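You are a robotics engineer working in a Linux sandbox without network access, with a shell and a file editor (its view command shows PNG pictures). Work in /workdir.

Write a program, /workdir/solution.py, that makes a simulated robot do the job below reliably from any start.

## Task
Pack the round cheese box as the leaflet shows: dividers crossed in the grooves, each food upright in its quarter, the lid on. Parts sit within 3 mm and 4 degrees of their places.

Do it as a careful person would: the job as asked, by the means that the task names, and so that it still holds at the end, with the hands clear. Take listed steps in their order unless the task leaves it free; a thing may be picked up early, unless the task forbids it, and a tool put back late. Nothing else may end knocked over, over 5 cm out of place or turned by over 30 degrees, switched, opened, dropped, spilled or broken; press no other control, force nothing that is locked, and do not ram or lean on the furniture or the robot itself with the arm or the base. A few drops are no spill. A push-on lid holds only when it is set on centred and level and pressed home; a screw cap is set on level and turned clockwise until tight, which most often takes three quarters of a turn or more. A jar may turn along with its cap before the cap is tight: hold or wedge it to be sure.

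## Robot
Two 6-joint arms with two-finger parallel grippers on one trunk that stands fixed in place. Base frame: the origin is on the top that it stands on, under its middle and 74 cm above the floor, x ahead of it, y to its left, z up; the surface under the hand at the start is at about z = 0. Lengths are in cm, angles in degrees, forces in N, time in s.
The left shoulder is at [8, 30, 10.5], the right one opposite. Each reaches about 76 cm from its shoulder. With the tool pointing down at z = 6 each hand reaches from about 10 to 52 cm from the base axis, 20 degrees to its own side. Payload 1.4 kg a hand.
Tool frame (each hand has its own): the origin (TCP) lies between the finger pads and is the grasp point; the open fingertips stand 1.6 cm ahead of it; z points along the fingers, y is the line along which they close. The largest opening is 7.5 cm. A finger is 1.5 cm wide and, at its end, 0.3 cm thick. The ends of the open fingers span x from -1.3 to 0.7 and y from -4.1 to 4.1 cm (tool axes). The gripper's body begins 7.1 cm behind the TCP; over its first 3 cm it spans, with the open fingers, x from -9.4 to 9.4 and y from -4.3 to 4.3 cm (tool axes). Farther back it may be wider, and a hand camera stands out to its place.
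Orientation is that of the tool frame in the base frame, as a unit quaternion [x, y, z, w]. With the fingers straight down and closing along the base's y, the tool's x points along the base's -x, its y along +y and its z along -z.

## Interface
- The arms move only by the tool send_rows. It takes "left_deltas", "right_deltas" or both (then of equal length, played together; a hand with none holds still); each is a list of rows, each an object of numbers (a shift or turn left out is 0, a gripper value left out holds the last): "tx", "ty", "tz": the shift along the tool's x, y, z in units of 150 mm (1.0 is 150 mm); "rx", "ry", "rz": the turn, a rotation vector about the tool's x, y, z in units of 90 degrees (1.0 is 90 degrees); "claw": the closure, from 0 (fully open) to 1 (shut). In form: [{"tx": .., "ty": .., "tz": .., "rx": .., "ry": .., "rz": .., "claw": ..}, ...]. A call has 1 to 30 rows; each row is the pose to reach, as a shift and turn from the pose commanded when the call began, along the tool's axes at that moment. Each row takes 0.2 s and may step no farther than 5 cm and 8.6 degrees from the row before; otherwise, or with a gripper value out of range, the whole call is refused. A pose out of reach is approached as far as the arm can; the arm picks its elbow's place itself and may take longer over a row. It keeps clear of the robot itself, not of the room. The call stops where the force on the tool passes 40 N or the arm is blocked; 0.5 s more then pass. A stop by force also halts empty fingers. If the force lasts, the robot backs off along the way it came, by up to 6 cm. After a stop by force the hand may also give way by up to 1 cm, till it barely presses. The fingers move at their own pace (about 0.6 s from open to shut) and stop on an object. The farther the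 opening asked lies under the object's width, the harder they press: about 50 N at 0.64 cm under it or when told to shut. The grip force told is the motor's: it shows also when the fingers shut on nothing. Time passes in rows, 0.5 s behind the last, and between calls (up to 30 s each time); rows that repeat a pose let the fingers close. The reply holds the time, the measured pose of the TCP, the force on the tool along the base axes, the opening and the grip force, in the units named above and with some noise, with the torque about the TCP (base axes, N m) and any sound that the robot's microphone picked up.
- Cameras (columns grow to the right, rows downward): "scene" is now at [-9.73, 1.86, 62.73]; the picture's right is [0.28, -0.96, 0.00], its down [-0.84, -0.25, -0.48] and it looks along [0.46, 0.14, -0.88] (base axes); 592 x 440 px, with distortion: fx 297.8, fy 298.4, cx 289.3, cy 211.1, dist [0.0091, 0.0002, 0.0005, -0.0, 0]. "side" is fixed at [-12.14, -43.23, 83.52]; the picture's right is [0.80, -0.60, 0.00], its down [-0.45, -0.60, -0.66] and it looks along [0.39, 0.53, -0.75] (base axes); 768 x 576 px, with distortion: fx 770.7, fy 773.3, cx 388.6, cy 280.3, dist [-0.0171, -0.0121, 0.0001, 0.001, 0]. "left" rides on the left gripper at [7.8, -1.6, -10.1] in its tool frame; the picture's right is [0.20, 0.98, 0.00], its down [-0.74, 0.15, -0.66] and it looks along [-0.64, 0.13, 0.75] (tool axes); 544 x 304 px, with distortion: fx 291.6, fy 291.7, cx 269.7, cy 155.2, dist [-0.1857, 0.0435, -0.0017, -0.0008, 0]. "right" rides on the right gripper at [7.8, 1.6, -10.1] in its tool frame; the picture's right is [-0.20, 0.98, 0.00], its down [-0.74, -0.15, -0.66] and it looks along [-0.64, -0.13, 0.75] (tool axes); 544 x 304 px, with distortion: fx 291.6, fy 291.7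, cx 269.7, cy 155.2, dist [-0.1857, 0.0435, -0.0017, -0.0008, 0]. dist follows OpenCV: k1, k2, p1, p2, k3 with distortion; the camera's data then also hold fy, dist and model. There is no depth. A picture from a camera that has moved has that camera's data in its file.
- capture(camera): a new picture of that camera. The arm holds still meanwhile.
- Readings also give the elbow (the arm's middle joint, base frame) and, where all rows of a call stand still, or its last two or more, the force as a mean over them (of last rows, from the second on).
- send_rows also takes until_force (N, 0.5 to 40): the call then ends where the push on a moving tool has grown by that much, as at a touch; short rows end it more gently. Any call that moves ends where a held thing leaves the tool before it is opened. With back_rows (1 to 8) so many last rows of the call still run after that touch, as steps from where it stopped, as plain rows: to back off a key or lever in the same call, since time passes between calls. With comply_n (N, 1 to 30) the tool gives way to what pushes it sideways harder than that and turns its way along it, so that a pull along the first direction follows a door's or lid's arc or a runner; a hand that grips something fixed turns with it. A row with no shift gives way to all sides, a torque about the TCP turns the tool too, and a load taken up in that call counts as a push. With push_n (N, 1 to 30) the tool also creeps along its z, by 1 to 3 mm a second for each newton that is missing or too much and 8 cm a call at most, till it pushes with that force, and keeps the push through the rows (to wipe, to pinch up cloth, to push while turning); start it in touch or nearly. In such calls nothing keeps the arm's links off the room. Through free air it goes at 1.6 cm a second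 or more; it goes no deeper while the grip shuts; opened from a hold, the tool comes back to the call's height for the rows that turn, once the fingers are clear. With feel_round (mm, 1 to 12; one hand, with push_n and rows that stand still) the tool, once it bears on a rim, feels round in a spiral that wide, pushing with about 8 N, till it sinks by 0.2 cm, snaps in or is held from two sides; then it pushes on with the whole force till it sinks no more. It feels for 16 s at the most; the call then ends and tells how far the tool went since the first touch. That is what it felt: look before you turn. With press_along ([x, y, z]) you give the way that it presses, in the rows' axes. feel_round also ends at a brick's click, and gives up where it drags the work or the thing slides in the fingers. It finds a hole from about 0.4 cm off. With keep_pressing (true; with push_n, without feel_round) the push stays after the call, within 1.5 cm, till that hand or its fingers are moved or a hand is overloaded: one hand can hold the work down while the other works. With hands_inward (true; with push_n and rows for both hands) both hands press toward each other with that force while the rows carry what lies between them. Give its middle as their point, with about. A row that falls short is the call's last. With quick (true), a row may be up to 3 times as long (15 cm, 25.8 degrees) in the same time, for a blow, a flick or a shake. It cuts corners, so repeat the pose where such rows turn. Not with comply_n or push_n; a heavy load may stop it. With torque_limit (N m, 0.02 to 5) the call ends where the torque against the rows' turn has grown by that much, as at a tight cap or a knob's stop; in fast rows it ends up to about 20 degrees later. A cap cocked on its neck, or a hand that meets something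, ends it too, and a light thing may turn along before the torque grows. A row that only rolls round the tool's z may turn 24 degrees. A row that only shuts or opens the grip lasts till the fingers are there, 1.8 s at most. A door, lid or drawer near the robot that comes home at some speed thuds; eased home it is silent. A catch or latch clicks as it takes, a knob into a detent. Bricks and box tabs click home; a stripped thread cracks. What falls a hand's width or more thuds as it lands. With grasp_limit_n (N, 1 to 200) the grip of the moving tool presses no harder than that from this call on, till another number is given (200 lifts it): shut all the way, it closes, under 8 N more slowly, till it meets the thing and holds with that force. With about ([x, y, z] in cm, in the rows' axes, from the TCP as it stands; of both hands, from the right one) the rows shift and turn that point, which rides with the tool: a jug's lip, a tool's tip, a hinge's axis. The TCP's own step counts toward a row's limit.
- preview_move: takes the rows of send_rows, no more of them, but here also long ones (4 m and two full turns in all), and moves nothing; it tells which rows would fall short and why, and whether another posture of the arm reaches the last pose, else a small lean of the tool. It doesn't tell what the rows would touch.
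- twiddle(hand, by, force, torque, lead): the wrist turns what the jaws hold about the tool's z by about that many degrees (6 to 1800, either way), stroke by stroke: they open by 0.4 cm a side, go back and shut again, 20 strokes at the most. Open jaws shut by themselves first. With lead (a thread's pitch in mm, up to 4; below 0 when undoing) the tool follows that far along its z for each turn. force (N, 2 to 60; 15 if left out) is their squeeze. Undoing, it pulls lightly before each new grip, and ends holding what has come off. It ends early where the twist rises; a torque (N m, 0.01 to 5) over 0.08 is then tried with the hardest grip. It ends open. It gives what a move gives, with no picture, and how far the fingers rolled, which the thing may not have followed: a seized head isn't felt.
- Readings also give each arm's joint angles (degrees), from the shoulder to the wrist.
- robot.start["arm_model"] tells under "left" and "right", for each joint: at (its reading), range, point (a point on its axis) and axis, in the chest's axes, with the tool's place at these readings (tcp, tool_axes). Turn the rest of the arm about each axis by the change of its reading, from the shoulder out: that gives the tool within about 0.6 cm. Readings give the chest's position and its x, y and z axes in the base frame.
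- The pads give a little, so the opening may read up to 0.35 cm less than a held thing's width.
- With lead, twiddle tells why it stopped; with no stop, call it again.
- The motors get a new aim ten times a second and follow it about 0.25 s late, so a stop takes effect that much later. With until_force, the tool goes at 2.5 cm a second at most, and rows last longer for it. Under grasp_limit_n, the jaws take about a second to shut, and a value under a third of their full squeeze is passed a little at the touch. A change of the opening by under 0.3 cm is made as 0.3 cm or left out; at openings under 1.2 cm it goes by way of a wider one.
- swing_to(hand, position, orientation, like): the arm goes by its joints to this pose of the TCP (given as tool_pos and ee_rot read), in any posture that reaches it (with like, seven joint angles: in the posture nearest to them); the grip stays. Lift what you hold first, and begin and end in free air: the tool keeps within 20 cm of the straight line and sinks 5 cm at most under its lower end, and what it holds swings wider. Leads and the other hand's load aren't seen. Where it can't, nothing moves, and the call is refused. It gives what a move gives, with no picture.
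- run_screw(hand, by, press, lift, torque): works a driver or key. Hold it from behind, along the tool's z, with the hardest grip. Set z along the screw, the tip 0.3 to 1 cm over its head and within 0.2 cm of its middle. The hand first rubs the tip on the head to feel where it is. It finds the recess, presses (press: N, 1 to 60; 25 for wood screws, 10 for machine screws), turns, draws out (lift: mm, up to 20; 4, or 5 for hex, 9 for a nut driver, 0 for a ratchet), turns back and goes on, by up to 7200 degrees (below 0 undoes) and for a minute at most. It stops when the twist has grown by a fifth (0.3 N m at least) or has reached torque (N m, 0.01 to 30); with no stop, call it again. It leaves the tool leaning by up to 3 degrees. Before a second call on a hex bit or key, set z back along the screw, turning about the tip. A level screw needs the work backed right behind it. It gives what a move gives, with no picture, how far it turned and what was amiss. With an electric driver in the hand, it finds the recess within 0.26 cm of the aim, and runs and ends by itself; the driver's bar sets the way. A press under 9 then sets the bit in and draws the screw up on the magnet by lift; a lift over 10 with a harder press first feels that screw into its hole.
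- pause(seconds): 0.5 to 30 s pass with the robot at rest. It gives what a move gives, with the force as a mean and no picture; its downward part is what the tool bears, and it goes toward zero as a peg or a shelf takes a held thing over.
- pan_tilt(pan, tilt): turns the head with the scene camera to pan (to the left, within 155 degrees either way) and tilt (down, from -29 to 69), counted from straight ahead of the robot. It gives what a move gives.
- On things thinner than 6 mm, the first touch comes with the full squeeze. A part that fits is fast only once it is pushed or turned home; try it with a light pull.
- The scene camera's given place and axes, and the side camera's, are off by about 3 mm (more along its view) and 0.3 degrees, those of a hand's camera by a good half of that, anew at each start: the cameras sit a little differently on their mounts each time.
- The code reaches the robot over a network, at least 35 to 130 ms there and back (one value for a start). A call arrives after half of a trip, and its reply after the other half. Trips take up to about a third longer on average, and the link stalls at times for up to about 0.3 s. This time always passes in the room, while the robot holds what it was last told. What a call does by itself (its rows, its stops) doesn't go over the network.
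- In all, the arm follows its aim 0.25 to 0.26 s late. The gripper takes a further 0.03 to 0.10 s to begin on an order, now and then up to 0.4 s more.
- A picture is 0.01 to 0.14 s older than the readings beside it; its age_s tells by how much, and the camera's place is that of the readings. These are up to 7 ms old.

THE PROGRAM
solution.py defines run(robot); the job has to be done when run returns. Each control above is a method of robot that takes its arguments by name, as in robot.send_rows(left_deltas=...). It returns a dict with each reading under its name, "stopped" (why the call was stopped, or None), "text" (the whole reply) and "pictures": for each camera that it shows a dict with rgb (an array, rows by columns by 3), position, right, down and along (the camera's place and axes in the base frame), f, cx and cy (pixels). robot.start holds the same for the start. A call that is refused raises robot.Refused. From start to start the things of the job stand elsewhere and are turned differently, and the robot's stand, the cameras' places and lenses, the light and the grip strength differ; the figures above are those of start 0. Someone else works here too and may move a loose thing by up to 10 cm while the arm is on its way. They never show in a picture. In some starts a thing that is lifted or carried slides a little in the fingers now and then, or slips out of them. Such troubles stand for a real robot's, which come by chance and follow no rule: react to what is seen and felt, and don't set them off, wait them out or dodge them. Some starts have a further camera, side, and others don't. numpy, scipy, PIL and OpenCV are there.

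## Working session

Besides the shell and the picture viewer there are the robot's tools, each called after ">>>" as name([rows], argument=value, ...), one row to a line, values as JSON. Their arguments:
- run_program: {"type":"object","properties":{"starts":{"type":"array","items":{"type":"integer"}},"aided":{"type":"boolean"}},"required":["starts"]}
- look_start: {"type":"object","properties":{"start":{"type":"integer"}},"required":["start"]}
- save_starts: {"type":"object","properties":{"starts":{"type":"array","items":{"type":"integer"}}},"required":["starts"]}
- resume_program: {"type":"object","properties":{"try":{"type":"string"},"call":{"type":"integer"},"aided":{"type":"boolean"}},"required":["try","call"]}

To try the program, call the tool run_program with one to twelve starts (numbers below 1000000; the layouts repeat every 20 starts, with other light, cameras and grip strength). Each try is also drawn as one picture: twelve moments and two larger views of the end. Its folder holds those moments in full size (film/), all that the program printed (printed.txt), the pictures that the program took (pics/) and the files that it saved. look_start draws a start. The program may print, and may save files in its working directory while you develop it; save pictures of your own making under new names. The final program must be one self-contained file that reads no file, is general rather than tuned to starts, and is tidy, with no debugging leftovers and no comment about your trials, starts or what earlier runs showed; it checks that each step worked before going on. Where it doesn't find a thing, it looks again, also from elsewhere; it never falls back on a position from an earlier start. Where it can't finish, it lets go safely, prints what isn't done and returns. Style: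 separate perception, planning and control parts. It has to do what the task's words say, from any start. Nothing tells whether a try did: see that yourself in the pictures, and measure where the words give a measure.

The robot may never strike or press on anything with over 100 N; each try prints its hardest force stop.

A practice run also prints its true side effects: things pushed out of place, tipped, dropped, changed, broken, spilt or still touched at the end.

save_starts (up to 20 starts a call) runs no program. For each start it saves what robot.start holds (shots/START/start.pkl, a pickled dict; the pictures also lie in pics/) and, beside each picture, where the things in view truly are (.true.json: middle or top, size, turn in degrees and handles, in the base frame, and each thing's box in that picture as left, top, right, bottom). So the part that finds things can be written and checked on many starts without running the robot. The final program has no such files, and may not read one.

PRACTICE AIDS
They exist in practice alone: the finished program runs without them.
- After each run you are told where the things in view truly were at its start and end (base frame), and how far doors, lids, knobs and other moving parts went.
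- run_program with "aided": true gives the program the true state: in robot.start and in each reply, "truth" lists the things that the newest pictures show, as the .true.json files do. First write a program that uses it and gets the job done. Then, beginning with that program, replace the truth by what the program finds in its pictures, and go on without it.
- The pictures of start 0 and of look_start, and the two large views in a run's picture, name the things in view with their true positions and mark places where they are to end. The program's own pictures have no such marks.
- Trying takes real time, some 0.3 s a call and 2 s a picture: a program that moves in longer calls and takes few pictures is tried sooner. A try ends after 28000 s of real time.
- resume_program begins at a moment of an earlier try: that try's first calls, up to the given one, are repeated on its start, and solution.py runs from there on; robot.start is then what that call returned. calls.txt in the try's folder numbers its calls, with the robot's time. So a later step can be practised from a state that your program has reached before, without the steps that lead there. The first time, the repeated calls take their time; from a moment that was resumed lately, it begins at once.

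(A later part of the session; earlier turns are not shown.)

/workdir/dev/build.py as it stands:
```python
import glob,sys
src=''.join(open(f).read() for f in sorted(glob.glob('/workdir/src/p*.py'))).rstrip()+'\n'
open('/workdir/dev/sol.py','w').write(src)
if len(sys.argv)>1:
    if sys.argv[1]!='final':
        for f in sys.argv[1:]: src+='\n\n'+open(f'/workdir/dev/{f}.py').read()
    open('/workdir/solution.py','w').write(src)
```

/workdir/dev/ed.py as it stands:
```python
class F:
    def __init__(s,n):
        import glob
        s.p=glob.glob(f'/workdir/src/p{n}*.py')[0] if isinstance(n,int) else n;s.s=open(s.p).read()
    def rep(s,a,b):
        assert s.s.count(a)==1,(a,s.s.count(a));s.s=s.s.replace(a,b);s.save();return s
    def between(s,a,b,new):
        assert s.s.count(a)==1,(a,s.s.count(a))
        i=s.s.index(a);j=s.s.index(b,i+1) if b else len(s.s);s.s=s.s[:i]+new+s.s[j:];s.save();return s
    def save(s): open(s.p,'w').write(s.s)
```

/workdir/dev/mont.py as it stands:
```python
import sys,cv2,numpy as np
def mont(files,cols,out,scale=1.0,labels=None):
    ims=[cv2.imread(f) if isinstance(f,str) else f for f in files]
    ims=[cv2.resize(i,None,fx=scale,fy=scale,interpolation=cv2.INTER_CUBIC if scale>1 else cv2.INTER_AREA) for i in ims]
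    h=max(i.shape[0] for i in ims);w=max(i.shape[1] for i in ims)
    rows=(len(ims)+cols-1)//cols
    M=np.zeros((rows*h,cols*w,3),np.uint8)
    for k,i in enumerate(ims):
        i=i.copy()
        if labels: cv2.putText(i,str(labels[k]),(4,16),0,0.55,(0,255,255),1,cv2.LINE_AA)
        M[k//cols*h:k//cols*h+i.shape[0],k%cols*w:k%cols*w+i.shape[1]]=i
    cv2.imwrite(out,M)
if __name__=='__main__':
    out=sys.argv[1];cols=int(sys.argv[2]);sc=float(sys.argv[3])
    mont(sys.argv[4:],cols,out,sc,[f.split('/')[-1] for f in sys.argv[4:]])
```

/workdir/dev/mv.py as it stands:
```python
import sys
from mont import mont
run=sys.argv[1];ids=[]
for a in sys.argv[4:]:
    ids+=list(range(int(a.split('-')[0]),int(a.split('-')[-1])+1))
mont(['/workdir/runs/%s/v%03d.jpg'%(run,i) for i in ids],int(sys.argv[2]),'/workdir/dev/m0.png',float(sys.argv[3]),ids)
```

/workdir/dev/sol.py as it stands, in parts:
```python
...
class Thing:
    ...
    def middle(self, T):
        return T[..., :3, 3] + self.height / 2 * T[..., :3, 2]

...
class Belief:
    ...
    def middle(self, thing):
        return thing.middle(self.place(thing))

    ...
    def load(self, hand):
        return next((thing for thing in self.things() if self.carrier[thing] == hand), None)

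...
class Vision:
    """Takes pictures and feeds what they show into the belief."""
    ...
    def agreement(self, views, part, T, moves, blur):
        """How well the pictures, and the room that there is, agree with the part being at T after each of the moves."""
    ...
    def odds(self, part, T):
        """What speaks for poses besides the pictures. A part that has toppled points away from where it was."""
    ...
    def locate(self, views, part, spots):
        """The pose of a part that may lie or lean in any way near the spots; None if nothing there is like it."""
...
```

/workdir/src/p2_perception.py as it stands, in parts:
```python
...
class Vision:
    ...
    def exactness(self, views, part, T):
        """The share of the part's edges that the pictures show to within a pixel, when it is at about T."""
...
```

```bash
cd /workdir/dev; cat > t5.py <<'E'
import le,sys,time,numpy as np
from sol import *
f=Vision.exactness
def g(s,vs,p,T):
    r=f(s,vs,p,T);I=np.eye(4)[None];print('   ',p.middle(T).round(1),T[:3,2].round(2),'agree %.2f odds %.2f exact %.2f'%(s.agreement(vs,p,T,I,.04)[0],s.odds(p,T[None])[0],r));return r
Vision.exactness=g
for e in sys.argv[1:]:
    J,vs,p,spots,t=le.load(f'/tmp/le/038_start{e}.pkl');B,V=J.belief,J.vision
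    print(e,t['centre'],t['yaw'],t['tilt']);T=V.locate(vs,p,spots)
E
export OMP_NUM_THREADS=1; python t5.py 161_03 165_09 > /tmp/a.txt & python t5.py 165_01 163_03 > /tmp/b.txt; wait; cat /tmp/a.txt /tmp/b.txt
```

```text
161_03 [35.5, 7.8, 2.7] -78.0 91
    [35.5  8.   2.5] [ 0.06 -0.03  1.  ] agree 1.47 odds 0.05 exact 0.54
    [35.5  8.   2.5] [-0.04  0.04 -1.  ] agree 1.47 odds -0.01 exact 0.58
    [35.1  8.1  2.7] [0.19 0.09 0.98] agree 1.42 odds 0.02 exact 0.61
    [35.4  8.1  2.9] [ 0.11 -0.28  0.95] agree 1.43 odds 0.01 exact 0.54
    [35.3  7.9  3.1] [-0.97 -0.15  0.18] agree 1.45 odds -0.02 exact 0.72
    [35.4  7.8  3.1] [-0.28  0.96  0.08] agree 1.40 odds 0.04 exact 0.47
165_09 [35.3, 6.8, 2.7] -105.0 91
    [35.   6.6  2.4] [0.01 0.08 1.  ] agree 1.43 odds 0.05 exact 0.70
    [34.5  6.9  2.8] [ 0.14 -0.25  0.96] agree 1.41 odds 0.01 exact 0.58
    [35.   6.6  2.4] [-0.02 -0.03 -1.  ] agree 1.43 odds -0.01 exact 0.68
    [35.1  6.6  2.7] [ 0.06  1.   -0.  ] agree 1.36 odds 0.05 exact 0.59
    [35.   7.2  3.4] [ 0.57 -0.2   0.79] agree 1.37 odds -0.00 exact 0.51
    [34.8  7.3  3. ] [-0.17 -0.3   0.94] agree 1.34 odds 0.01 exact 0.53
165_01 [34.8, 4.1, 2.7] -97.0 91
    [34.5  4.6  2.4] [ 0.01 -0.04  1.  ] agree 1.44 odds 0.06 exact 0.59
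    [34.5  4.5  3. ] [ 0.99 -0.08 -0.07] agree 1.42 odds 0.05 exact 0.73
    [34.4  4.7  2.8] [-0.02 -0.25  0.97] agree 1.41 odds 0.04 exact 0.60
    [34.5  4.6  3.1] [-1.    0.05  0.08] agree 1.43 odds 0.02 exact 0.81
    [34.5  4.5  2.4] [-0.02 -0.04 -1.  ] agree 1.44 odds -0.00 exact 0.46
    [34.2  4.2  3. ] [0.19 0.33 0.93] agree 1.41 odds 0.01 exact 0.41
163_03 [28.2, 14.2, 2.5] -100.0 91
    [29.4 14.1  2.4] [-0.04 -0.06  1.  ] agree 1.42 odds 0.05 exact 0.49
    [29.2 14.1  2.3] [ 0.01 -0.05  1.  ] agree 1.42 odds 0.06 exact 0.46
    [29.1 14.1  2.3] [-0.01  0.07 -1.  ] agree 1.42 odds -0.00 exact 0.50
    [29.  14.1  2.6] [-0.07  1.   -0.06] agree 1.27 odds 0.06 exact 0.45
    [29.  13.9  2.5] [-0.99  0.17 -0.02] agree 1.28 odds 0.05 exact 0.77
    [28.9 14.5  2.7] [0.54 0.84 0.07] agree 1.25 odds 0.05 exact 0.40
```

```bash
cd /workdir/dev; cat > e_c.py <<'E'
from ed import F
F(2).rep("[:3, 2:].max() > 0.3 for","[:3, 2:].max() > 0.45 for").rep("((0.3, 16), (0.2, 10), (0.14, 6), (0.08, 6))","((0.3, 20), (0.2, 14), (0.14, 10), (0.08, 10))").rep("self.exactness(views, part, T) / 2 for","self.exactness(views, part, T) for")
E
python e_c.py; python build.py; export OMP_NUM_THREADS=1; time python lb.py c all; (python lb.py b > /tmp/b.txt; python lb.py a > /tmp/a.txt) 2>&1 > /dev/null &
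sleep 500; cat /tmp/b.txt /tmp/a.txt
```

```text
161_01                 true [35.5, 7.8, 2.7] yaw -72 tilt 91  err [-0.3  0.3  0.1] tilt 89 axis -163 score 1.33 9.8s
161_03                 true [35.5, 7.8, 2.7] yaw -78 tilt 91  err [-0.2  0.2  0.1] tilt 91 axis 12 score 1.27 9.7s
161_11                 true [36.5, 7.4, 2.7] yaw -78 tilt 91  err [-0.6  0.2  0.3] tilt 86 axis 15 score 1.40 9.9s
161_17                 true [36.5, 7.6, 2.7] yaw -81 tilt 91  err [-0.7  0.2  0. ] tilt 93 axis 9 score 1.35 10.0s
165_01                 true [34.8, 4.1, 2.7] yaw -97 tilt 91  err [-0.5  0.5  0.3] tilt 93 axis -8 score 1.37 9.5s
165_03           BAD   true [35.1, 5.5, 2.7] yaw -94 tilt 91  err [-0.4  1.2 -0. ] tilt 88 axis 179 score 1.24 9.7s
165_05                 true [35.1, 5.5, 2.7] yaw -94 tilt 91  err [-0.4  1.1 -0. ] tilt 91 axis 176 score 1.28 9.7s
165_09           BAD   true [35.3, 6.8, 2.7] yaw-105 tilt 91  err [-0.4  0.  -0.4] tilt 0 axis 110 score 1.38 9.9s
163_01                 true [28.2, 14.2, 2.5] yaw-100 tilt 91  err [ 0.7 -0.3  0.1] tilt 91 axis 176 score 1.38 10.7s
163_03                 true [28.2, 14.2, 2.5] yaw-100 tilt 91  err [ 0.7 -0.3  0. ] tilt 92 axis 176 score 1.31 11.0s
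160_01                 true [33.7, 12.0, 2.4] yaw -80 tilt  0  err [ 0.1  0.3 -0.1] tilt 0 axis 48 score 1.57 9.6s
164_01                 true [29.7, 11.6, 2.4] yaw -66 tilt  0  err [-0.1  0.2 -0.1] tilt 0 axis 55 score 1.51 9.5s
164_02                 true [29.7, 11.6, 2.4] yaw -66 tilt  0  err [-0.1  0.2 -0.1] tilt 0 axis 64 score 1.49 9.7s
164_04                 true [28.7, 13.4, 2.4] yaw -80 tilt  0  err [-0.1  0.1 -0. ] tilt 0 axis 54 score 1.45 9.3s
12 of 14
179_03           BAD   true [31.9, 3.6, 2.5] yaw -65 tilt 91  NOT FOUND score 0.73 7.2s
179_05           BAD   true [31.9, 3.6, 2.5] yaw -65 tilt 91  NOT FOUND score 0.78 7.5s
179_15           BAD   true [31.9, 3.6, 2.5] yaw -65 tilt 91  NOT FOUND score 0.68 7.4s
179_17           BAD   true [31.9, 3.6, 2.5] yaw -65 tilt 91  NOT FOUND score 0.91 7.6s
179_19           BAD   true [31.9, 3.6, 2.5] yaw -65 tilt 91  NOT FOUND score 0.30 7.3s
58 of 63
51 of 51
real	1m10.624s
user	2m18.682s
sys	0m0.212s
```

```bash
cd /workdir/dev; python build.py harness x12
```

```text
(no output)
```

>>> run_program(starts=[160,161,162,163,164,165], aided=true)

```text
start 160: the program ran to its end; ended at 1079 s after 448 calls; force stops 0; side effects: none; picture: runs/039_start160/film.png
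truly, at the start (base frame, cm): round cheese box middle [28.3, 14.6, 2.8], turned -62.0 degrees; notched divider middle [35.5, -11.7, 2.6], turned -90.0 degrees; notched divider middle [40.0, -11.7, 2.6], turned -90.0 degrees; waxed cheddar truckle middle [19.3, -16.6, 2.3], turned -90.0 degrees; cracker stack middle [19.3, -6.6, 2.5], turned -90.0 degrees; herb goat cheese middle [28.0, -16.6, 2.2], turned -90.0 degrees; fig chutney jar middle [28.0, -6.6, 2.6], turned -90.0 degrees; round box lid middle [29.3, 42.5, 2.4], turned -91.0 degrees; lid tray middle [29.3, 42.5, 0.6], turned -91.0 degrees; picnic cheese box leaflet middle [56.8, 14.6, 13.3], turned -93.0 degrees; picnic tray middle [28.8, -11.6, 1.0], turned -90.0 degrees
truly, at the end (base frame, cm): round cheese box middle [24.3, 20.3, 2.8], turned -54.0 degrees; notched divider middle [24.4, 20.2, 2.7], turned -55.0 degrees; notched divider middle [24.3, 20.2, 2.7], turned -144.0 degrees; waxed cheddar truckle middle [29.8, 17.7, 2.4], turned -91.0 degrees; cracker stack middle [19.3, -6.6, 2.5], turned -90.0 degrees; herb goat cheese middle [28.0, -16.6, 2.2], turned -90.0 degrees; fig chutney jar middle [28.0, -6.6, 2.6], turned -90.0 degrees; round box lid middle [29.3, 42.5, 2.4], turned -91.0 degrees; green napkin middle [17.9, 84.6, 2.0], its own corners [[8.5, 80.9, 0.1], [13.8, 91.7, 0.1], [15.7, 88.2, 2.9], [27.3, 74.1, 0.1]], 25% lying open; picnic tray middle [28.8, -11.6, 1.0], turned -90.0 degrees
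Setback: the held thing left the tool (sabotage)
Setback: the fingers did not get hold of the cheddar
Setback: the goat cheese has been moved
Setback: the fingers did not get hold of the cheddar
Setback: the fingers did not get hold of the cheddar
Setback: the fingers did not get hold of the cheddar
Setback: the fingers did not get hold of the cheddar
Setback: the fingers did not get hold of the cheddar
Setback: the box has been moved
Setback: the fingers did not get hold of the cheddar
Setback: the fingers did not get hold of the cheddar
Setback: the fingers did not get hold of the cheddar
Setback: the box has been moved
Setback: the fingers did not get hold of the cheddar
Not done: cheddar, crackers, goat cheese, jar, lid
A 0.00/0.00/0.0 B 0.00/0.00/0.0 t1079 cpu301 pics158 calls448

start 161: the program ran to its end; ended at 962 s after 414 calls; force stops 0; side effects: none; picture: runs/039_start161/film.png
truly, at the start (base frame, cm): round cheese box middle [31.4, 9.9, 2.8], turned -83.0 degrees; notched divider middle [39.0, -14.5, 2.6], turned -74.0 degrees; notched divider middle [43.3, -13.3, 2.6], turned -74.0 degrees; waxed cheddar truckle middle [24.9, -23.9, 2.3], turned -74.0 degrees; cracker stack middle [22.1, -14.3, 2.5], turned -74.0 degrees; herb goat cheese middle [33.2, -21.4, 2.2], turned -74.0 degrees; fig chutney jar middle [30.4, -11.8, 2.6], turned -74.0 degrees; round box lid middle [34.7, 37.0, 2.4], turned -89.0 degrees; lid tray middle [34.7, 37.0, 0.6], turned -89.0 degrees; picnic tray middle [32.6, -16.4, 1.0], turned -74.0 degrees; picnic cheese box leaflet middle [61.4, 10.8, 13.3], turned -93.0 degrees
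truly, at the end (base frame, cm): round cheese box middle [31.4, 9.9, 2.8], turned -83.0 degrees; notched divider middle [31.5, 10.0, 2.7], turned -83.0 degrees; notched divider middle [31.5, 10.0, 2.7], turned 7.0 degrees; waxed cheddar truckle middle [35.0, 7.1, 2.4], turned -157.0 degrees; cracker stack middle [34.2, 13.5, 2.6], turned -34.0 degrees; herb goat cheese middle [27.8, 12.7, 2.3], turned -9.0 degrees; fig chutney jar middle [28.5, 6.3, 2.7], turned -25.0 degrees; round box lid middle [31.5, 10.0, 6.4], turned -144.0 degrees; green napkin middle [22.9, 79.6, 2.0], its own corners [[13.5, 75.9, 0.1], [18.8, 86.7, 0.1], [20.7, 83.2, 2.9], [32.3, 69.1, 0.1]], 25% lying open; picnic tray middle [32.6, -16.4, 1.0], turned -74.0 degrees
Setback: the held thing left the tool (sabotage)
Setback: the held thing left the tool (sabotage)
Setback: the fingers did not get hold of the jar
A 0.00/-0.00/0.0 B 0.00/-0.00/0.0 ch 0.07/0.00/0.0 cr 0.39/0.00/0.0 cr 0.18/0.00/0.0 cr 0.04/0.01/0.0 go 0.30/0.00/0.0 go 0.06/0.01/0.0 ja 0.04/0.00/0.0 li 0.19/-0.01/0.5 t962 cpu191 pics142 calls414

start 162: the program ran to its end; ended at 977 s after 410 calls; force stops 0; side effects: none; picture: runs/039_start162/film.png
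truly, at the start (base frame, cm): round cheese box middle [27.7, 15.6, 2.8], turned -87.0 degrees; notched divider middle [35.5, -12.6, 2.6], turned -89.0 degrees; notched divider middle [40.0, -12.5, 2.6], turned -89.0 degrees; waxed cheddar truckle middle [19.4, -17.8, 2.3], turned -89.0 degrees; cracker stack middle [19.3, -7.8, 2.5], turned -89.0 degrees; herb goat cheese middle [28.1, -17.7, 2.2], turned -89.0 degrees; fig chutney jar middle [28.0, -7.7, 2.6], turned -89.0 degrees; round box lid middle [28.6, 40.5, 2.4], turned -93.0 degrees; lid tray middle [28.6, 40.5, 0.6], turned -93.0 degrees; picnic cheese box leaflet middle [54.8, 13.1, 13.3], turned -91.0 degrees; picnic tray middle [28.8, -12.6, 1.0], turned -89.0 degrees
truly, at the end (base frame, cm): round cheese box middle [27.7, 16.0, 2.8], turned -86.0 degrees; notched divider middle [27.7, 16.0, 2.7], turned -86.0 degrees; notched divider middle [27.8, 16.0, 2.7], turned 4.0 degrees; waxed cheddar truckle middle [31.2, 12.9, 2.4], turned -5.0 degrees; cracker stack middle [30.7, 19.5, 2.6], turned 31.0 degrees; herb goat cheese middle [24.2, 18.9, 2.3], turned 39.0 degrees; fig chutney jar middle [24.6, 12.5, 2.7], turned -91.0 degrees; round box lid middle [27.7, 16.0, 6.4], turned -151.0 degrees; green napkin middle [17.9, 84.6, 2.0], its own corners [[8.5, 80.9, 0.1], [13.8, 91.7, 0.1], [15.7, 88.2, 2.9], [27.3, 74.1, 0.1]], 25% lying open; picnic tray middle [28.8, -12.6, 1.0], turned -89.0 degrees
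Setback: the goat cheese has been moved
Setback: the goat cheese has been moved
Setback: the goat cheese has been moved
Setback: the held thing left the tool (sabotage)
Setback: the held thing left the tool (sabotage)
Setback: the fingers did not get hold of the jar
A 0.00/0.00/0.0 B 0.00/0.00/0.0 ch 0.25/0.01/0.0 ch 0.01/0.00/0.0 cr 0.31/0.00/0.0 cr 0.01/0.01/0.0 go 0.08/0.00/0.0 ja 0.04/0.00/0.0 li 0.22/-0.04/0.2 t977 cpu196 pics141 calls410

start 163: the program ran to its end; ended at 775 s after 358 calls; force stops 0; side effects: none; picture: runs/039_start163/film.png
truly, at the start (base frame, cm): round cheese box middle [30.7, 10.2, 2.8], turned -94.0 degrees; notched divider middle [39.7, -17.1, 2.6], turned -91.0 degrees; notched divider middle [44.2, -17.2, 2.6], turned -91.0 degrees; waxed cheddar truckle middle [23.4, -21.8, 2.3], turned -91.0 degrees; cracker stack middle [23.6, -11.8, 2.5], turned -91.0 degrees; herb goat cheese middle [32.1, -22.0, 2.2], turned -91.0 degrees; fig chutney jar middle [32.3, -12.0, 2.6], turned -91.0 degrees; round box lid middle [33.1, 34.8, 2.4], turned -88.0 degrees; lid tray middle [33.1, 34.8, 0.6], turned -88.0 degrees; picnic tray middle [33.0, -17.0, 1.0], turned -91.0 degrees; picnic cheese box leaflet middle [59.8, 11.6, 13.3], turned -90.0 degrees
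truly, at the end (base frame, cm): round cheese box middle [30.7, 10.3, 2.8], turned -94.0 degrees; notched divider middle [30.7, 10.2, 2.7], turned -94.0 degrees; notched divider middle [30.8, 10.2, 2.7], turned 176.0 degrees; waxed cheddar truckle middle [33.7, 6.9, 2.4], turned -74.0 degrees; cracker stack middle [34.2, 13.2, 2.6], turned 9.0 degrees; herb goat cheese middle [27.7, 13.8, 2.3], turned -14.0 degrees; fig chutney jar middle [27.2, 7.2, 2.7], turned -78.0 degrees; round box lid middle [30.8, 10.3, 6.4], turned -138.0 degrees; picnic tray middle [33.0, -17.0, 1.0], turned -91.0 degrees; green napkin middle [22.9, 79.6, 2.0], its own corners [[13.5, 75.9, 0.1], [18.8, 86.7, 0.1], [20.7, 83.2, 2.9], [32.3, 69.1, 0.1]], 25% lying open
Setback: the held thing left the tool (sabotage)
Setback: the held thing left the tool (sabotage)
A 0.00/0.00/0.0 B 0.00/0.00/0.0 ch 0.34/0.00/0.0 ch 0.09/0.00/0.0 cr 0.03/0.00/0.0 go 0.13/0.00/0.0 go 0.04/0.00/0.0 ja 0.45/0.00/0.0 ja 0.01/0.00/0.0 li 0.17/-0.01/0.4 t775 cpu159 pics126 calls358

start 164: the program ran to its end; ended at 971 s after 304 calls; force stops 0; side effects: none; picture: runs/039_start164/film.png
truly, at the start (base frame, cm): round cheese box middle [27.4, 16.6, 2.8], turned -97.0 degrees; notched divider middle [34.2, -12.2, 2.6], turned -93.0 degrees; notched divider middle [38.7, -12.4, 2.6], turned -93.0 degrees; waxed cheddar truckle middle [17.7, -16.4, 2.3], turned -93.0 degrees; cracker stack middle [18.2, -6.5, 2.5], turned -93.0 degrees; herb goat cheese middle [26.4, -16.9, 2.2], turned -93.0 degrees; fig chutney jar middle [26.9, -6.9, 2.6], turned -93.0 degrees; round box lid middle [28.0, 41.8, 2.4], turned -89.0 degrees; lid tray middle [28.0, 41.8, 0.6], turned -89.0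 degrees; picnic cheese box leaflet middle [55.9, 14.3, 13.3], turned -92.0 degrees; picnic tray middle [27.5, -11.9, 1.0], turned -93.0 degrees
truly, at the end (base frame, cm): round cheese box middle [27.6, 16.5, 2.8], turned -97.0 degrees; notched divider middle [27.5, 16.5, 2.7], turned -97.0 degrees; notched divider middle [27.5, 16.5, 2.7], turned -7.0 degrees; waxed cheddar truckle middle [29.4, 11.5, 2.4], turned -4.0 degrees; cracker stack middle [18.2, -6.5, 2.5], turned -93.0 degrees; herb goat cheese middle [26.4, -16.9, 2.2], turned -93.0 degrees; fig chutney jar middle [26.9, -6.9, 2.6], turned -93.0 degrees; round box lid middle [28.0, 41.8, 2.4], turned -89.0 degrees; green napkin middle [17.9, 84.6, 2.0], its own corners [[8.5, 80.9, 0.1], [13.8, 91.7, 0.1], [15.7, 88.2, 2.9], [27.3, 74.1, 0.1]], 25% lying open; picnic tray middle [27.4, -11.9, 1.0], turned -93.0 degrees
Setback: the held thing left the tool (sabotage)
Setback: no hand could get at the cheddar
Setback: no hand could get at the cheddar
Setback: no hand could get at the cheddar
Setback: no hand could get at the cheddar
Setback: no hand could get at the cheddar
Setback: no hand could get at the cheddar
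Setback: no hand could get at the cheddar
Setback: the cheddar is not where it seemed to be
Setback: the cheddar is not where it seemed to be
Setback: no hand could get at the cheddar
Setback: no hand could get at the cheddar
Setback: the cheddar has been moved
Setback: the cheddar is not where it seemed to be
Not done: cheddar, crackers, goat cheese, jar, lid
A 0.00/-0.00/0.0 B 0.00/-0.00/0.0 t971 cpu283 pics130 calls304

start 165: the program ran to its end; ended at 1064 s after 444 calls; force stops 0; side effects: none; picture: runs/039_start165/film.png
truly, at the start (base frame, cm): round cheese box middle [33.3, 9.4, 2.8], turned -100.0 degrees; notched divider middle [40.2, -14.5, 2.6], turned -85.0 degrees; notched divider middle [44.6, -14.1, 2.6], turned -85.0 degrees; waxed cheddar truckle middle [24.4, -20.8, 2.3], turned -85.0 degrees; cracker stack middle [23.6, -10.8, 2.5], turned -85.0 degrees; herb goat cheese middle [33.1, -20.1, 2.2], turned -85.0 degrees; fig chutney jar middle [32.3, -10.1, 2.6], turned -85.0 degrees; round box lid middle [33.3, 36.2, 2.4], turned -95.0 degrees; lid tray middle [33.3, 36.2, 0.6], turned -95.0 degrees; picnic tray middle [33.5, -15.0, 1.0], turned -85.0 degrees; picnic cheese box leaflet middle [61.9, 10.2, 13.3], turned -91.0 degrees
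truly, at the end (base frame, cm): round cheese box middle [33.2, 9.2, 2.8], turned -100.0 degrees; notched divider middle [33.2, 9.2, 2.7], turned -100.0 degrees; notched divider middle [33.2, 9.1, 2.7], turned 170.0 degrees; waxed cheddar truckle middle [35.8, 5.4, 2.4], turned -127.0 degrees; cracker stack middle [36.9, 11.8, 2.6], turned 103.0 degrees; fig chutney jar middle [29.4, 6.5, 2.7], turned -86.0 degrees; round box lid middle [33.2, 9.1, 6.4], turned -153.0 degrees; green napkin middle [22.9, 79.6, 2.0], its own corners [[13.5, 75.9, 0.1], [18.8, 86.7, 0.1], [20.7, 83.2, 2.9], [32.3, 69.1, 0.1]], 25% lying open; picnic tray middle [33.4, -15.0, 1.0], turned -85.0 degrees
Setback: the held thing left the tool (sabotage)
Setback: the held thing left the tool (sabotage)
Setback: the fingers did not get hold of the crackers
Setback: the fingers did not get hold of the crackers
Setback: the fingers did not get hold of the crackers
A 0.00/0.00/0.0 B 0.00/0.00/0.0 ch 0.06/0.00/0.0 cr 0.18/0.00/0.0 go 0.31/0.00/0.0 go 0.07/0.01/0.0 ja 0.46/0.01/0.0 ja 0.03/0.00/0.0 li 0.16/-0.00/0.6 t1064 cpu228 pics153 calls444
```

```bash
cd /workdir/dev; cat brief.sh; grep -n "SABOTAGE" ../runs/039_start160/dev.txt; awk '/SABOTAGE/{f=1} f' ../runs/039_start160/dev.txt | grep -v "obs\|PIC\|> slide\|> travel" | cut -c1-200 | sed -n 1,90p
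```

```text
#!/bin/bash
# brief.sh RUN FROMPATTERN [lines]: the main events after a pattern
awk "/$2/{f=1} f" /workdir/runs/$1/dev.txt | grep -E "SABOT|MISPL|SETBACK|PACKED|ADOPT|LOCATE|> (take|open|close|pass_on|set_aside|set_food|place_food|shove)|rows .*(0\.[0-9]+|grasp).* rd|obs box FAIL|settled" | cut -c1-${4:-190} | head -${3:-50}
289:    SABOTAGE cheddar [33.23 13.48 8.64] [0.05 0.84 0.54]
    SABOTAGE cheddar [33.23 13.48 8.64] [0.05 0.84 0.54]
    > open 5.2
     #103 t218 l 2 rows  0.30666666666666664 rd [33.94 14.87 9.63]y11.1 p21.8 r-65.1 F [0 -0 0] w 5.18 0.0  
    #104 t219 l 1 rows   rd [33.94 14.87 9.62]y11.1 p21.8 r-65.1 F [-0 0 0] w 5.18 0.1  
    #105 t223 l 4 rows  1.0 rd [33.80 14.79 9.77]y10.8 p21.7 r-65.8 F [-1 0 0] w 0.0 0.0  
    SETBACK the held thing left the tool (sabotage)
> work
 > withdraw
 > survey
   #106 t228 l 19 rows   rd [34.18 55.68 12.61]y65.7 p23.0 r-34.1 F [-1 -5 -2] w 0.0 0.0  
   #107 t232 l 19 rows   rd [-4.68 67.17 14.83]y107.8 p18.0 r-1.8 F [0 -3 -0] w 0.0 0.1  
    LOCATE cheddar [32.23 11.67 6.44][0.03 0.02 1.00] 1.60
    ADOPT cheddar [32.20 11.73 6.42][0.02 0.04 1.00] est [4.61 1.97 6.41] tilt2.7 err [-0.24 -1.48 4.02] tilt0
 > pack_food cheddar
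  > pack cheddar
   > pick cheddar
    > examine cheddar
      #110 t241 l 22 rows  0.0 rd [29.05 50.91 17.30]y8.3 p17.5 r-4.4 F [1 2 1] w 7.48 0.1  
      #111 t246 l 22 rows  0.0 rd [30.64 20.36 16.26]y-84.0 p26.2 r-3.2 F [1 0 0] w 7.48 0.1  
      #113 t252 l 25 rows  0.0 rd [27.16 9.98 15.82]y14.3 p12.3 r1.0 F [-2 2 -1] w 7.48 0.0  
      #115 t255 l 6 rows  0.0 rd [26.88 11.44 15.72]y-0.5 p12.2 r0.4 F [2 -2 2] w 7.48 0.0  
      #117 t259 l 16 rows  0.0 rd [27.80 17.99 17.33]y-59.6 p15.1 r-2.8 F [1 -2 0] w 7.48 0.1  
       LOCATE cheddar [33.71 12.09 2.59][0.03 -0.07 1.00] 1.56
       ADOPT cheddar [33.74 12.12 2.35][-0.00 -0.00 1.00] est [4.96 3.52 2.34] tilt0.1 err [0.11 0.07 -0.05] tilt0
      #119 t272 l 13 rows  0.0 rd [29.30 13.07 8.49]y-13.8 p22.1 r-0.5 F [1 0 1] w 7.48 0.0  
    > take cheddar left [0.39 0.00 3.95]y0.0 p15.0 r0.0  4.598968300582529
      #121 t278 l 8 rows  0.0 rd [34.18 12.45 8.90]y8.7 p12.2 r0.3 F [-2 1 -2] w 7.48 0.1  
     > check_room  
        DISCOVER crackers False False
        DISCOVER goat False False
        DISCOVER jar False False
      #123 t282 l 4 rows  0.33999999999999997 rd [34.48 12.14 6.51]y9.4 p12.6 r-0.5 F [4 -3 2] w 5.59 0.2  
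     > settle [34.10 12.19 6.65]y9.5 p15.0 r-0.0 0.05625000000000002
       #125 t284 l 2 rows   rd [34.46 12.12 6.45]y9.3 p12.6 r-0.3 F [2 -1 0] w 5.02 0.3  
       #126 t285 l 2 rows   rd [34.47 12.16 6.42]y9.0 p12.8 r-0.3 F [-0 -1 -1] w 5.02 0.7  
       #127 t286 l 2 rows   rd [34.50 12.23 6.43]y9.0 p12.8 r-0.3 F [2 -2 1] w 5.02 0.1  
       #128 t286 l 2 rows   rd [34.38 12.27 6.44]y9.2 p12.5 r-0.1 F [1 -0 0] w 5.02 0.6  
       #129 t288 l 2 rows   rd [34.37 12.31 6.44]y9.0 p12.6 r0.0 F [3 -1 0] w 5.02 0.9  
       #130 t288 l 2 rows   rd [34.22 12.40 6.42]y9.0 p12.6 r0.0 F [1 -2 0] w 5.02 0.3  
       #131 t290 l 2 rows   rd [34.23 12.42 6.42]y9.0 p12.4 r0.1 F [1 -0 -0] w 5.02 0.7  
       settled [0.12 -0.09 0.06] [0.5 -0.4 -0.1]
      #132 t291 l 6 rows   rd [34.39 12.32 5.60]y8.8 p13.1 r-0.1 F [1 -1 10] w 5.02 1.9  
     > open 4.95
      #133 t292 l 2 rows  0.33999999999999997 rd [34.39 12.32 5.59]y8.8 p13.1 r-0.1 F [2 -0 9] w 5.02 1.4  
     SETBACK the fingers did not get hold of the cheddar
> work
 > withdraw
   #134 t294 l 6 rows   rd [34.33 12.35 7.93]y8.8 p12.5 r0.4 F [-0 0 -1] w 5.0 0.0  
 > survey
   #135 t299 l 20 rows   rd [35.42 53.75 11.82]y60.5 p14.3 r-1.5 F [-6 -4 -4] w 5.0 0.1  
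   #136 t303 l 20 rows   rd [-4.72 67.00 14.27]y107.7 p17.2 r-1.4 F [0 -2 -0] w 5.0 0.1  
    LOCATE cheddar [31.96 12.94 5.56][-0.56 -0.18 0.81] 1.65
    ADOPT cheddar [32.03 12.29 5.46][-0.50 -0.31 0.81] est [4.10 2.03 5.45] tilt35.9 err [-0.89 -1.46 3.06] tilt0
 > pack_food cheddar
  > pack cheddar
   > pick cheddar
    > examine cheddar
      #139 t313 l 23 rows  0.0 rd [31.82 51.58 16.34]y3.2 p13.1 r-1.6 F [3 4 2] w 7.51 0.0  
      #140 t318 l 23 rows  0.0 rd [31.79 17.59 14.62]y-94.0 p15.9 r-3.4 F [2 -0 0] w 7.51 0.0  
      #142 t324 l 27 rows  0.0 rd [24.36 10.18 15.69]y14.2 p17.3 r3.1 F [0 2 -1] w 7.51 0.0  
      #144 t327 l 6 rows  0.0 rd [24.93 12.04 16.84]y1.0 p11.9 r0.8 F [2 -3 1] w 7.51 0.0  
      #146 t331 l 16 rows  0.0 rd [26.81 19.47 15.59]y-57.6 p19.4 r-3.5 F [-1 -1 -1] w 7.51 0.1  
       LOCATE cheddar [33.72 12.37 2.61][0.04 0.03 1.00] 1.56
       ADOPT cheddar [33.77 12.17 2.35][-0.00 0.00 1.00] est [5.06 3.53 2.34] tilt0.1 err [0.08 0.03 -0.05] tilt0
      #148 t345 l 13 rows  0.0 rd [29.70 13.26 9.16]y-12.8 p16.6 r0.2 F [0 1 1] w 7.51 0.1  
    > take cheddar left [0.12 0.00 3.85]y0.0 p25.0 r0.0  4.591401227538264
      #150 t351 l 9 rows  0.0 rd [33.78 13.01 8.68]y15.8 p22.1 r2.0 F [-0 -1 1] w 7.51 0.1  
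     > check_room  
        DISCOVER crackers False False
        DISCOVER goat [42.18 17.60 1.79][0.00 0.00 1.00] est [4.13 13.49 1.78] tilt0.1 err [-24.25 28.08 -0.38] tilt0
      SETBACK the goat cheese has been moved
> work
 > withdraw
 > survey
   #152 t358 l 20 rows   rd [33.38 51.86 14.13]y64.2 p17.4 r1.5 F [-3 -2 -1] w 7.51 0.1  
   #153 t362 l 20 rows   rd [-4.90 66.47 14.62]y108.3 p16.8 r-1.1 F [1 -0 -0] w 7.51 0.1  
    LOCATE cheddar [29.77 12.19 8.13][0.70 -0.45 0.55] 1.63
    ADOPT cheddar [30.22 11.65 8.43][0.67 -0.47 0.57] est [4.01 0.20 8.43] tilt55.1 err [-0.98 -3.29 6.04] tilt0
 > pack_food cheddar
  > pack cheddar
   > pick cheddar
    > examine cheddar
      #156 t372 l 23 rows  0.0 rd [29.20 48.31 17.94]y4.3 p17.5 r-4.6 F [2 2 2] w 7.51 0.0  
      #157 t377 l 22 rows  0.0 rd [29.14 18.45 16.60]y-86.1 p25.5 r-4.0 F [0 0 0] w 7.51 0.0  
      #159 t383 l 26 rows  0.0 rd [23.81 10.08 16.69]y11.9 p22.6 r2.2 F [0 1 -0] w 7.51 0.0  
      #161 t386 l 10 rows  0.0 rd [24.96 13.70 18.05]y-21.8 p12.4 r-0.6 F [-2 1 -2] w 7.51 0.0  
      #163 t389 l 9 rows  0.0 rd [24.44 18.14 18.48]y-51.0 p18.6 r-2.7 F [1 -2 1] w 7.51 0.1  
       LOCATE cheddar [33.49 12.45 2.75][-0.05 -0.02 1.00] 1.57
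       ADOPT cheddar [33.59 12.44 2.35][-0.00 0.00 1.00] est [4.91 3.55 2.35] tilt0.2 err [-0.08 0.06 -0.04] tilt0
      #165 t403 l 11 rows  0.0 rd [29.54 13.31 9.18]y-12.3 p16.9 r-0.3 F [1 0 1] w 7.51 0.1  
```

```bash
cd /workdir/dev; grep -n -B12 -A8 "SETBACK the goat cheese has been moved" ../runs/039_start162/dev.txt | cut -c1-200 | head -90; grep -c "has been moved" ../runs/03[3-6]_*/dev.txt | grep -v ":0"
```

```text
488-     obs crackers ok n80 q0.86 c0.79 off [0.06 0.03 0.10] [-0.0 0.0 0.0] est [-3.25 2.94 2.54] tilt0.0 err [-0.05 0.01 -0.06] tilt0
489-  > pack crackers
490-   > pick crackers
491-    > take crackers left [0.39 0.00 4.33]y0.0 p15.0 r0.0  4.228164462512836
492-     > travel [30.35 19.99 9.05]y41.5 p15.0 r0.0
493-      #169 t360 l 17 rows  0.0 rd [27.10 20.21 10.63]y-30.4 p4.4 r3.9 F [-0 -1 0] w 7.52 0.1  
494-      #170 t364 l 17 rows  0.0 rd [30.82 19.53 8.72]y39.0 p14.8 r0.2 F [0 -2 1] w 7.52 0.1  
495-     PIC 64 left #171
496-       obs crackers ok n61 q0.82 c0.65 off [-0.03 -0.00 0.06] [-0.0 -0.2 -0.0] est [-3.25 2.94 2.55] tilt0.0 err [-0.05 0.01 -0.06] tilt0
497-     > check_room  
498-        obs goat ok n20 q0.68 cnan off [-0.91 -0.47 -0.02] [-0.0 -0.0 0.1] est [-8.39 5.49 1.81] tilt0.1 err [-42.04 7.45 -0.39] tilt0
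499-        DISCOVER goat [32.34 25.03 1.79][-0.00 0.00 1.00] est [-8.39 5.49 1.81] tilt0.1 err [-42.04 7.45 -0.39] tilt0
500:      SETBACK the goat cheese has been moved
501-> work
502- > withdraw
503- > survey
504-  > travel [-6.36 68.05 15.00]y108.0 p20.0 r0.0
505-   #172 t370 l 20 rows   rd [30.62 53.73 13.70]y74.4 p15.4 r-1.4 F [-2 -3 -3] w 7.52 0.0  
506-   #173 t374 l 20 rows   rd [-6.32 68.03 15.00]y105.3 p20.4 r0.2 F [1 -3 -2] w 7.52 0.0  
507-  PIC 65 scene #174
508-    obs goat ok n70 q0.82 c0.78 off [0.06 0.59 -0.86] [-0.3 -0.2 -0.0] est [33.58 -1.92 2.15] tilt0.1 err [-0.06 0.07 -0.04] tilt0
509- > pack_food crackers
510-  > pack crackers
511-   > pick crackers
512-    > take crackers left [0.39 0.00 4.33]y0.0 p15.0 r0.0  4.228663355267051
513-     > travel [30.35 19.99 9.05]y41.5 p15.0 r0.0
514-      #175 t382 l 19 rows  0.0 rd [31.70 52.44 13.11]y71.5 p15.0 r-1.6 F [1 2 -0] w 7.52 0.1  
515-      #176 t387 l 19 rows  0.0 rd [30.77 19.39 8.92]y39.3 p14.8 r-0.5 F [2 -0 1] w 7.52 0.0  
516-     PIC 66 left #177
517-       obs crackers ok n61 q0.72 c0.62 off [-0.07 -0.02 0.07] [-0.0 -0.2 -0.0] est [-3.25 2.94 2.55] tilt0.1 err [-0.05 0.01 -0.06] tilt0
518-     > check_room  
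519-        obs goat out of view
520-        DISCOVER goat [25.51 26.77 1.79][0.00 0.00 1.00] est [-10.58 -1.08 1.80] tilt0.1 err [-44.23 0.91 -0.39] tilt0
521:      SETBACK the goat cheese has been moved
522-> work
523- > withdraw
524- > survey
525-  > travel [-6.36 68.05 15.00]y108.0 p20.0 r0.0
526-   #178 t392 l 20 rows   rd [29.98 56.12 13.41]y75.4 p15.7 r-1.3 F [-4 -6 -4] w 7.52 0.0  
527-   #179 t397 l 19 rows   rd [-6.10 68.11 14.68]y105.1 p20.7 r0.2 F [2 -2 -0] w 7.52 0.0  
528-  PIC 67 scene #180
529-    obs goat ok n70 q0.83 c0.78 off [0.04 0.52 -0.75] [-0.3 -0.3 -0.0] est [33.58 -1.91 2.15] tilt0.1 err [-0.06 0.08 -0.04] tilt0
530- > pack_food crackers
531-  > pack crackers
532-   > pick crackers
533-    > take crackers left [0.39 0.00 4.33]y0.0 p15.0 r0.0  4.23029553011863
534-     > travel [30.34 19.99 9.05]y41.5 p15.0 r0.0
535-      #181 t404 l 19 rows  0.0 rd [31.00 51.37 14.14]y71.1 p15.2 r-1.8 F [2 4 1] w 7.52 0.0  
536-      #182 t409 l 19 rows  0.0 rd [30.90 19.48 8.94]y38.9 p15.0 r-0.2 F [1 -0 0] w 7.52 0.1  
537-     PIC 68 left #183
538-       obs crackers ok n61 q0.72 c0.64 off [-0.09 -0.02 0.09] [0.0 -0.1 -0.0] est [-3.24 2.94 2.55] tilt0.1 err [-0.04 0.01 -0.06] tilt0
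539-     > check_room  
540-        obs goat out of view
541-        DISCOVER goat [25.60 26.78 1.79][0.00 0.00 1.00] est [-10.60 -0.98 1.80] tilt0.1 err [-44.24 1.01 -0.39] tilt0
542:      SETBACK the goat cheese has been moved
543-> work
544- > withdraw
545- > survey
546-  > travel [-6.36 68.05 15.00]y108.0 p20.0 r0.0
547-   #184 t414 l 18 rows   rd [27.54 54.27 12.50]y74.0 p15.5 r-1.3 F [-3 -5 -4] w 7.52 0.0  
548-   #185 t418 l 18 rows   rd [-6.13 68.21 14.81]y105.0 p20.6 r0.2 F [0 2 2] w 7.52 0.0  
549-  PIC 69 scene #186
550-    obs goat ok n70 q0.84 c0.78 off [0.05 0.56 -0.78] [-0.3 -0.3 -0.0] est [33.58 -1.91 2.15] tilt0.1 err [-0.06 0.09 -0.03] tilt0
../runs/033_start235/dev.txt:1
../runs/033_start237/dev.txt:1
```

```bash
cd /workdir/dev; python mv.py 039_start162 2 0.9 64 66; grep -n -B6 "has been moved" ../runs/033_start23[57]/dev.txt | cut -c1-190
```

```text
../runs/033_start235/dev.txt-168-    > check_room  
../runs/033_start235/dev.txt-169-       DISCOVER cheddar False False
../runs/033_start235/dev.txt-170-       DISCOVER goat False False
../runs/033_start235/dev.txt-171-       obs jar FAIL n107 q0.11 c0.23 off [-0.00 0.00 -0.01] [0.0 -0.0 0.0] est [21.10 3.15 2.56] tilt0.1 err [-4.03 -7.12 -0.03] tilt0
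../runs/033_start235/dev.txt-172-       obs jar ok n60 q0.88 c0.65 off [0.00 -0.01 -0.03] [-0.1 -0.0 -0.0] est [25.35 10.24 2.54] tilt0.1 err [0.22 -0.03 -0.05] tilt0
../runs/033_start235/dev.txt-173-       DISCOVER jar [39.39 -15.09 2.55][-0.00 0.00 1.00] est [25.35 10.24 2.54] tilt0.1 err [0.22 -0.03 -0.05] tilt0
../runs/033_start235/dev.txt:174:     SETBACK the jar has been moved
--
../runs/033_start237/dev.txt-40-  > travel [31.37 5.86 12.00]y98.5 p15.0 r0.0
../runs/033_start237/dev.txt-41-   #10 t32 r 12 rows  0.0 rd [31.21 6.79 12.36]y99.1 p18.2 r-1.6 F [-3 -2 -1] w 7.5 0.0  
../runs/033_start237/dev.txt-42-  PIC 4 right #11
../runs/033_start237/dev.txt-43-    obs box FAIL n322 q0.14 c0.75 off [-0.52 1.45 0.32] [0.2 1.2 -2.6] est [31.16 11.09 2.80] tilt0.0 yaw-88.5 TRUE [26.0 14.5 2.8] yaw-88.0
../runs/033_start237/dev.txt-44-    obs box ok n386 q0.79 c0.93 off [-3.91 -5.06 -0.15] [-0.3 0.2 -0.8] est [26.18 14.80 2.80] tilt0.0 yaw-89.8 TRUE [26.0 14.5 2.8] yaw-88.0
../runs/033_start237/dev.txt-45-  > doubt_grooves
../runs/033_start237/dev.txt:46:  SETBACK the box has been moved
```

View /workdir/dev/m0.png

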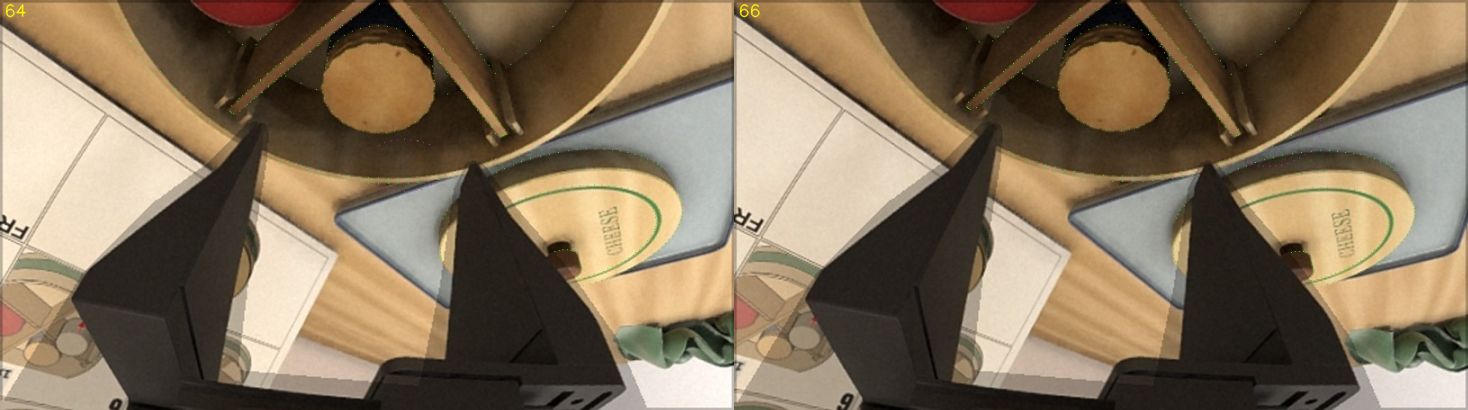

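```bash
cd /workdir/dev; cat qb.py; awk '/SABOTAGE/{f=1} f' ../runs/039_start164/dev.txt | grep -E "ADOPT|SETB" | cut -c1-200 | head -20
```

```text
"lying foods in quarters: is there a rescue grip, and a meeting?"
from ib import *
import time
r=np.random.default_rng(int(sys.argv[1]));C=[(a,b,sn) for a,b,sn,e in cases('place_food') if b=='jar'];res=collections.Counter()
for k in range(int(sys.argv[2])):
    run,_,sn=C[r.integers(len(C))];job=load(sn);B=job.belief;P=job.planner
    B.put(job.foods[3],job.foods[3].seat,np.full(6,.01),job.box)
    f=job.foods[r.integers(4)]
    for h in HANDS: B.reading[h]=P.rest_pose(h)
    while True:
        T=B.place(job.box)@pose(about(Z,r.uniform(0,360)),f.seat[:3,3]+np.r_[r.uniform(-1.5,2,2)*np.sign(f.seat[:2,3]),0])@f.postures()[1].pose
        pts=apply(T,f.hull());pts[:,2]=np.maximum(pts[:,2],1.5)
        if -0.05<B.distance(pts,[f]).min()<.25: break
    B.put(f,T,np.full(6,.01));g=P.rescue(f,job.seat(f))
    kind=None if g is None else 'ends' if g.kind.width==f.height else 'middle';m=''
    if g:
        H=T@g.turn@g.grip;m='gap %.2f tilt %.0f'%(P.clearance(g.hand,H,g.kind.width+f.play[0],[f]),180-tilt_of(H))
        B.reading[g.hand]=B.reading_for(g.hand,raised(H,8));B.put(f,invert(g.grip),np.full(6,.01),g.hand);B.opening[g.hand]=g.kind.width
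        try: o,t=P.meeting(f,job.seat(f));m+=' meet %s %s'%(t.hand,np.round(tool_angles(t.grip)));res['meet']+=1
        except Setback: m+=' NO MEETING'
    res[kind]+=1;print(run[4:],f.name,kind,g and g.hand,m,flush=True)
print(res)
    SETBACK the held thing left the tool (sabotage)
    ADOPT cheddar [29.87 12.43 3.66][-0.44 -0.89 0.08] est [3.90 3.00 3.66] tilt85.2 err [-0.85 0.62 1.26] tilt0
       ADOPT cheddar [29.29 11.64 2.35][0.00 0.00 1.00] est [4.75 2.51 2.35] tilt0.0 err [-0.00 0.12 -0.05] tilt0
    SETBACK no hand could get at the cheddar
       ADOPT cheddar [29.27 11.65 2.35][0.00 0.00 1.00] est [4.74 2.47 2.36] tilt0.0 err [-0.00 0.09 -0.04] tilt0
    SETBACK no hand could get at the cheddar
       ADOPT cheddar [29.27 11.65 2.35][0.00 0.00 1.00] est [4.73 2.47 2.36] tilt0.0 err [-0.01 0.08 -0.04] tilt0
    SETBACK no hand could get at the cheddar
       ADOPT cheddar [29.28 11.66 2.35][0.00 0.00 1.00] est [4.74 2.47 2.37] tilt0.0 err [-0.01 0.09 -0.03] tilt0
    SETBACK no hand could get at the cheddar
       ADOPT cheddar [29.32 11.65 2.35][0.00 0.00 1.00] est [4.74 2.52 2.37] tilt0.0 err [-0.01 0.13 -0.03] tilt0
    SETBACK no hand could get at the cheddar
       ADOPT cheddar [29.28 11.67 2.35][0.00 0.00 1.00] est [4.73 2.47 2.37] tilt0.0 err [-0.01 0.08 -0.03] tilt0
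    SETBACK no hand could get at the cheddar
       ADOPT cheddar [29.28 11.67 2.35][0.00 0.00 1.00] est [4.73 2.48 2.37] tilt0.0 err [-0.01 0.09 -0.03] tilt0
    SETBACK no hand could get at the cheddar
       ADOPT cheddar False False
     SETBACK the cheddar is not where it seemed to be
    ADOPT cheddar [28.06 12.09 6.49][-0.79 0.38 -0.48] est [4.46 1.22 6.51] tilt118.5 err [-0.29 -1.17 4.11] tilt0
       ADOPT cheddar [29.28 11.96 5.77][-0.74 -0.66 -0.09] est [4.43 2.46 5.80] tilt95.3 err [-0.31 0.07 3.40] tilt0
```

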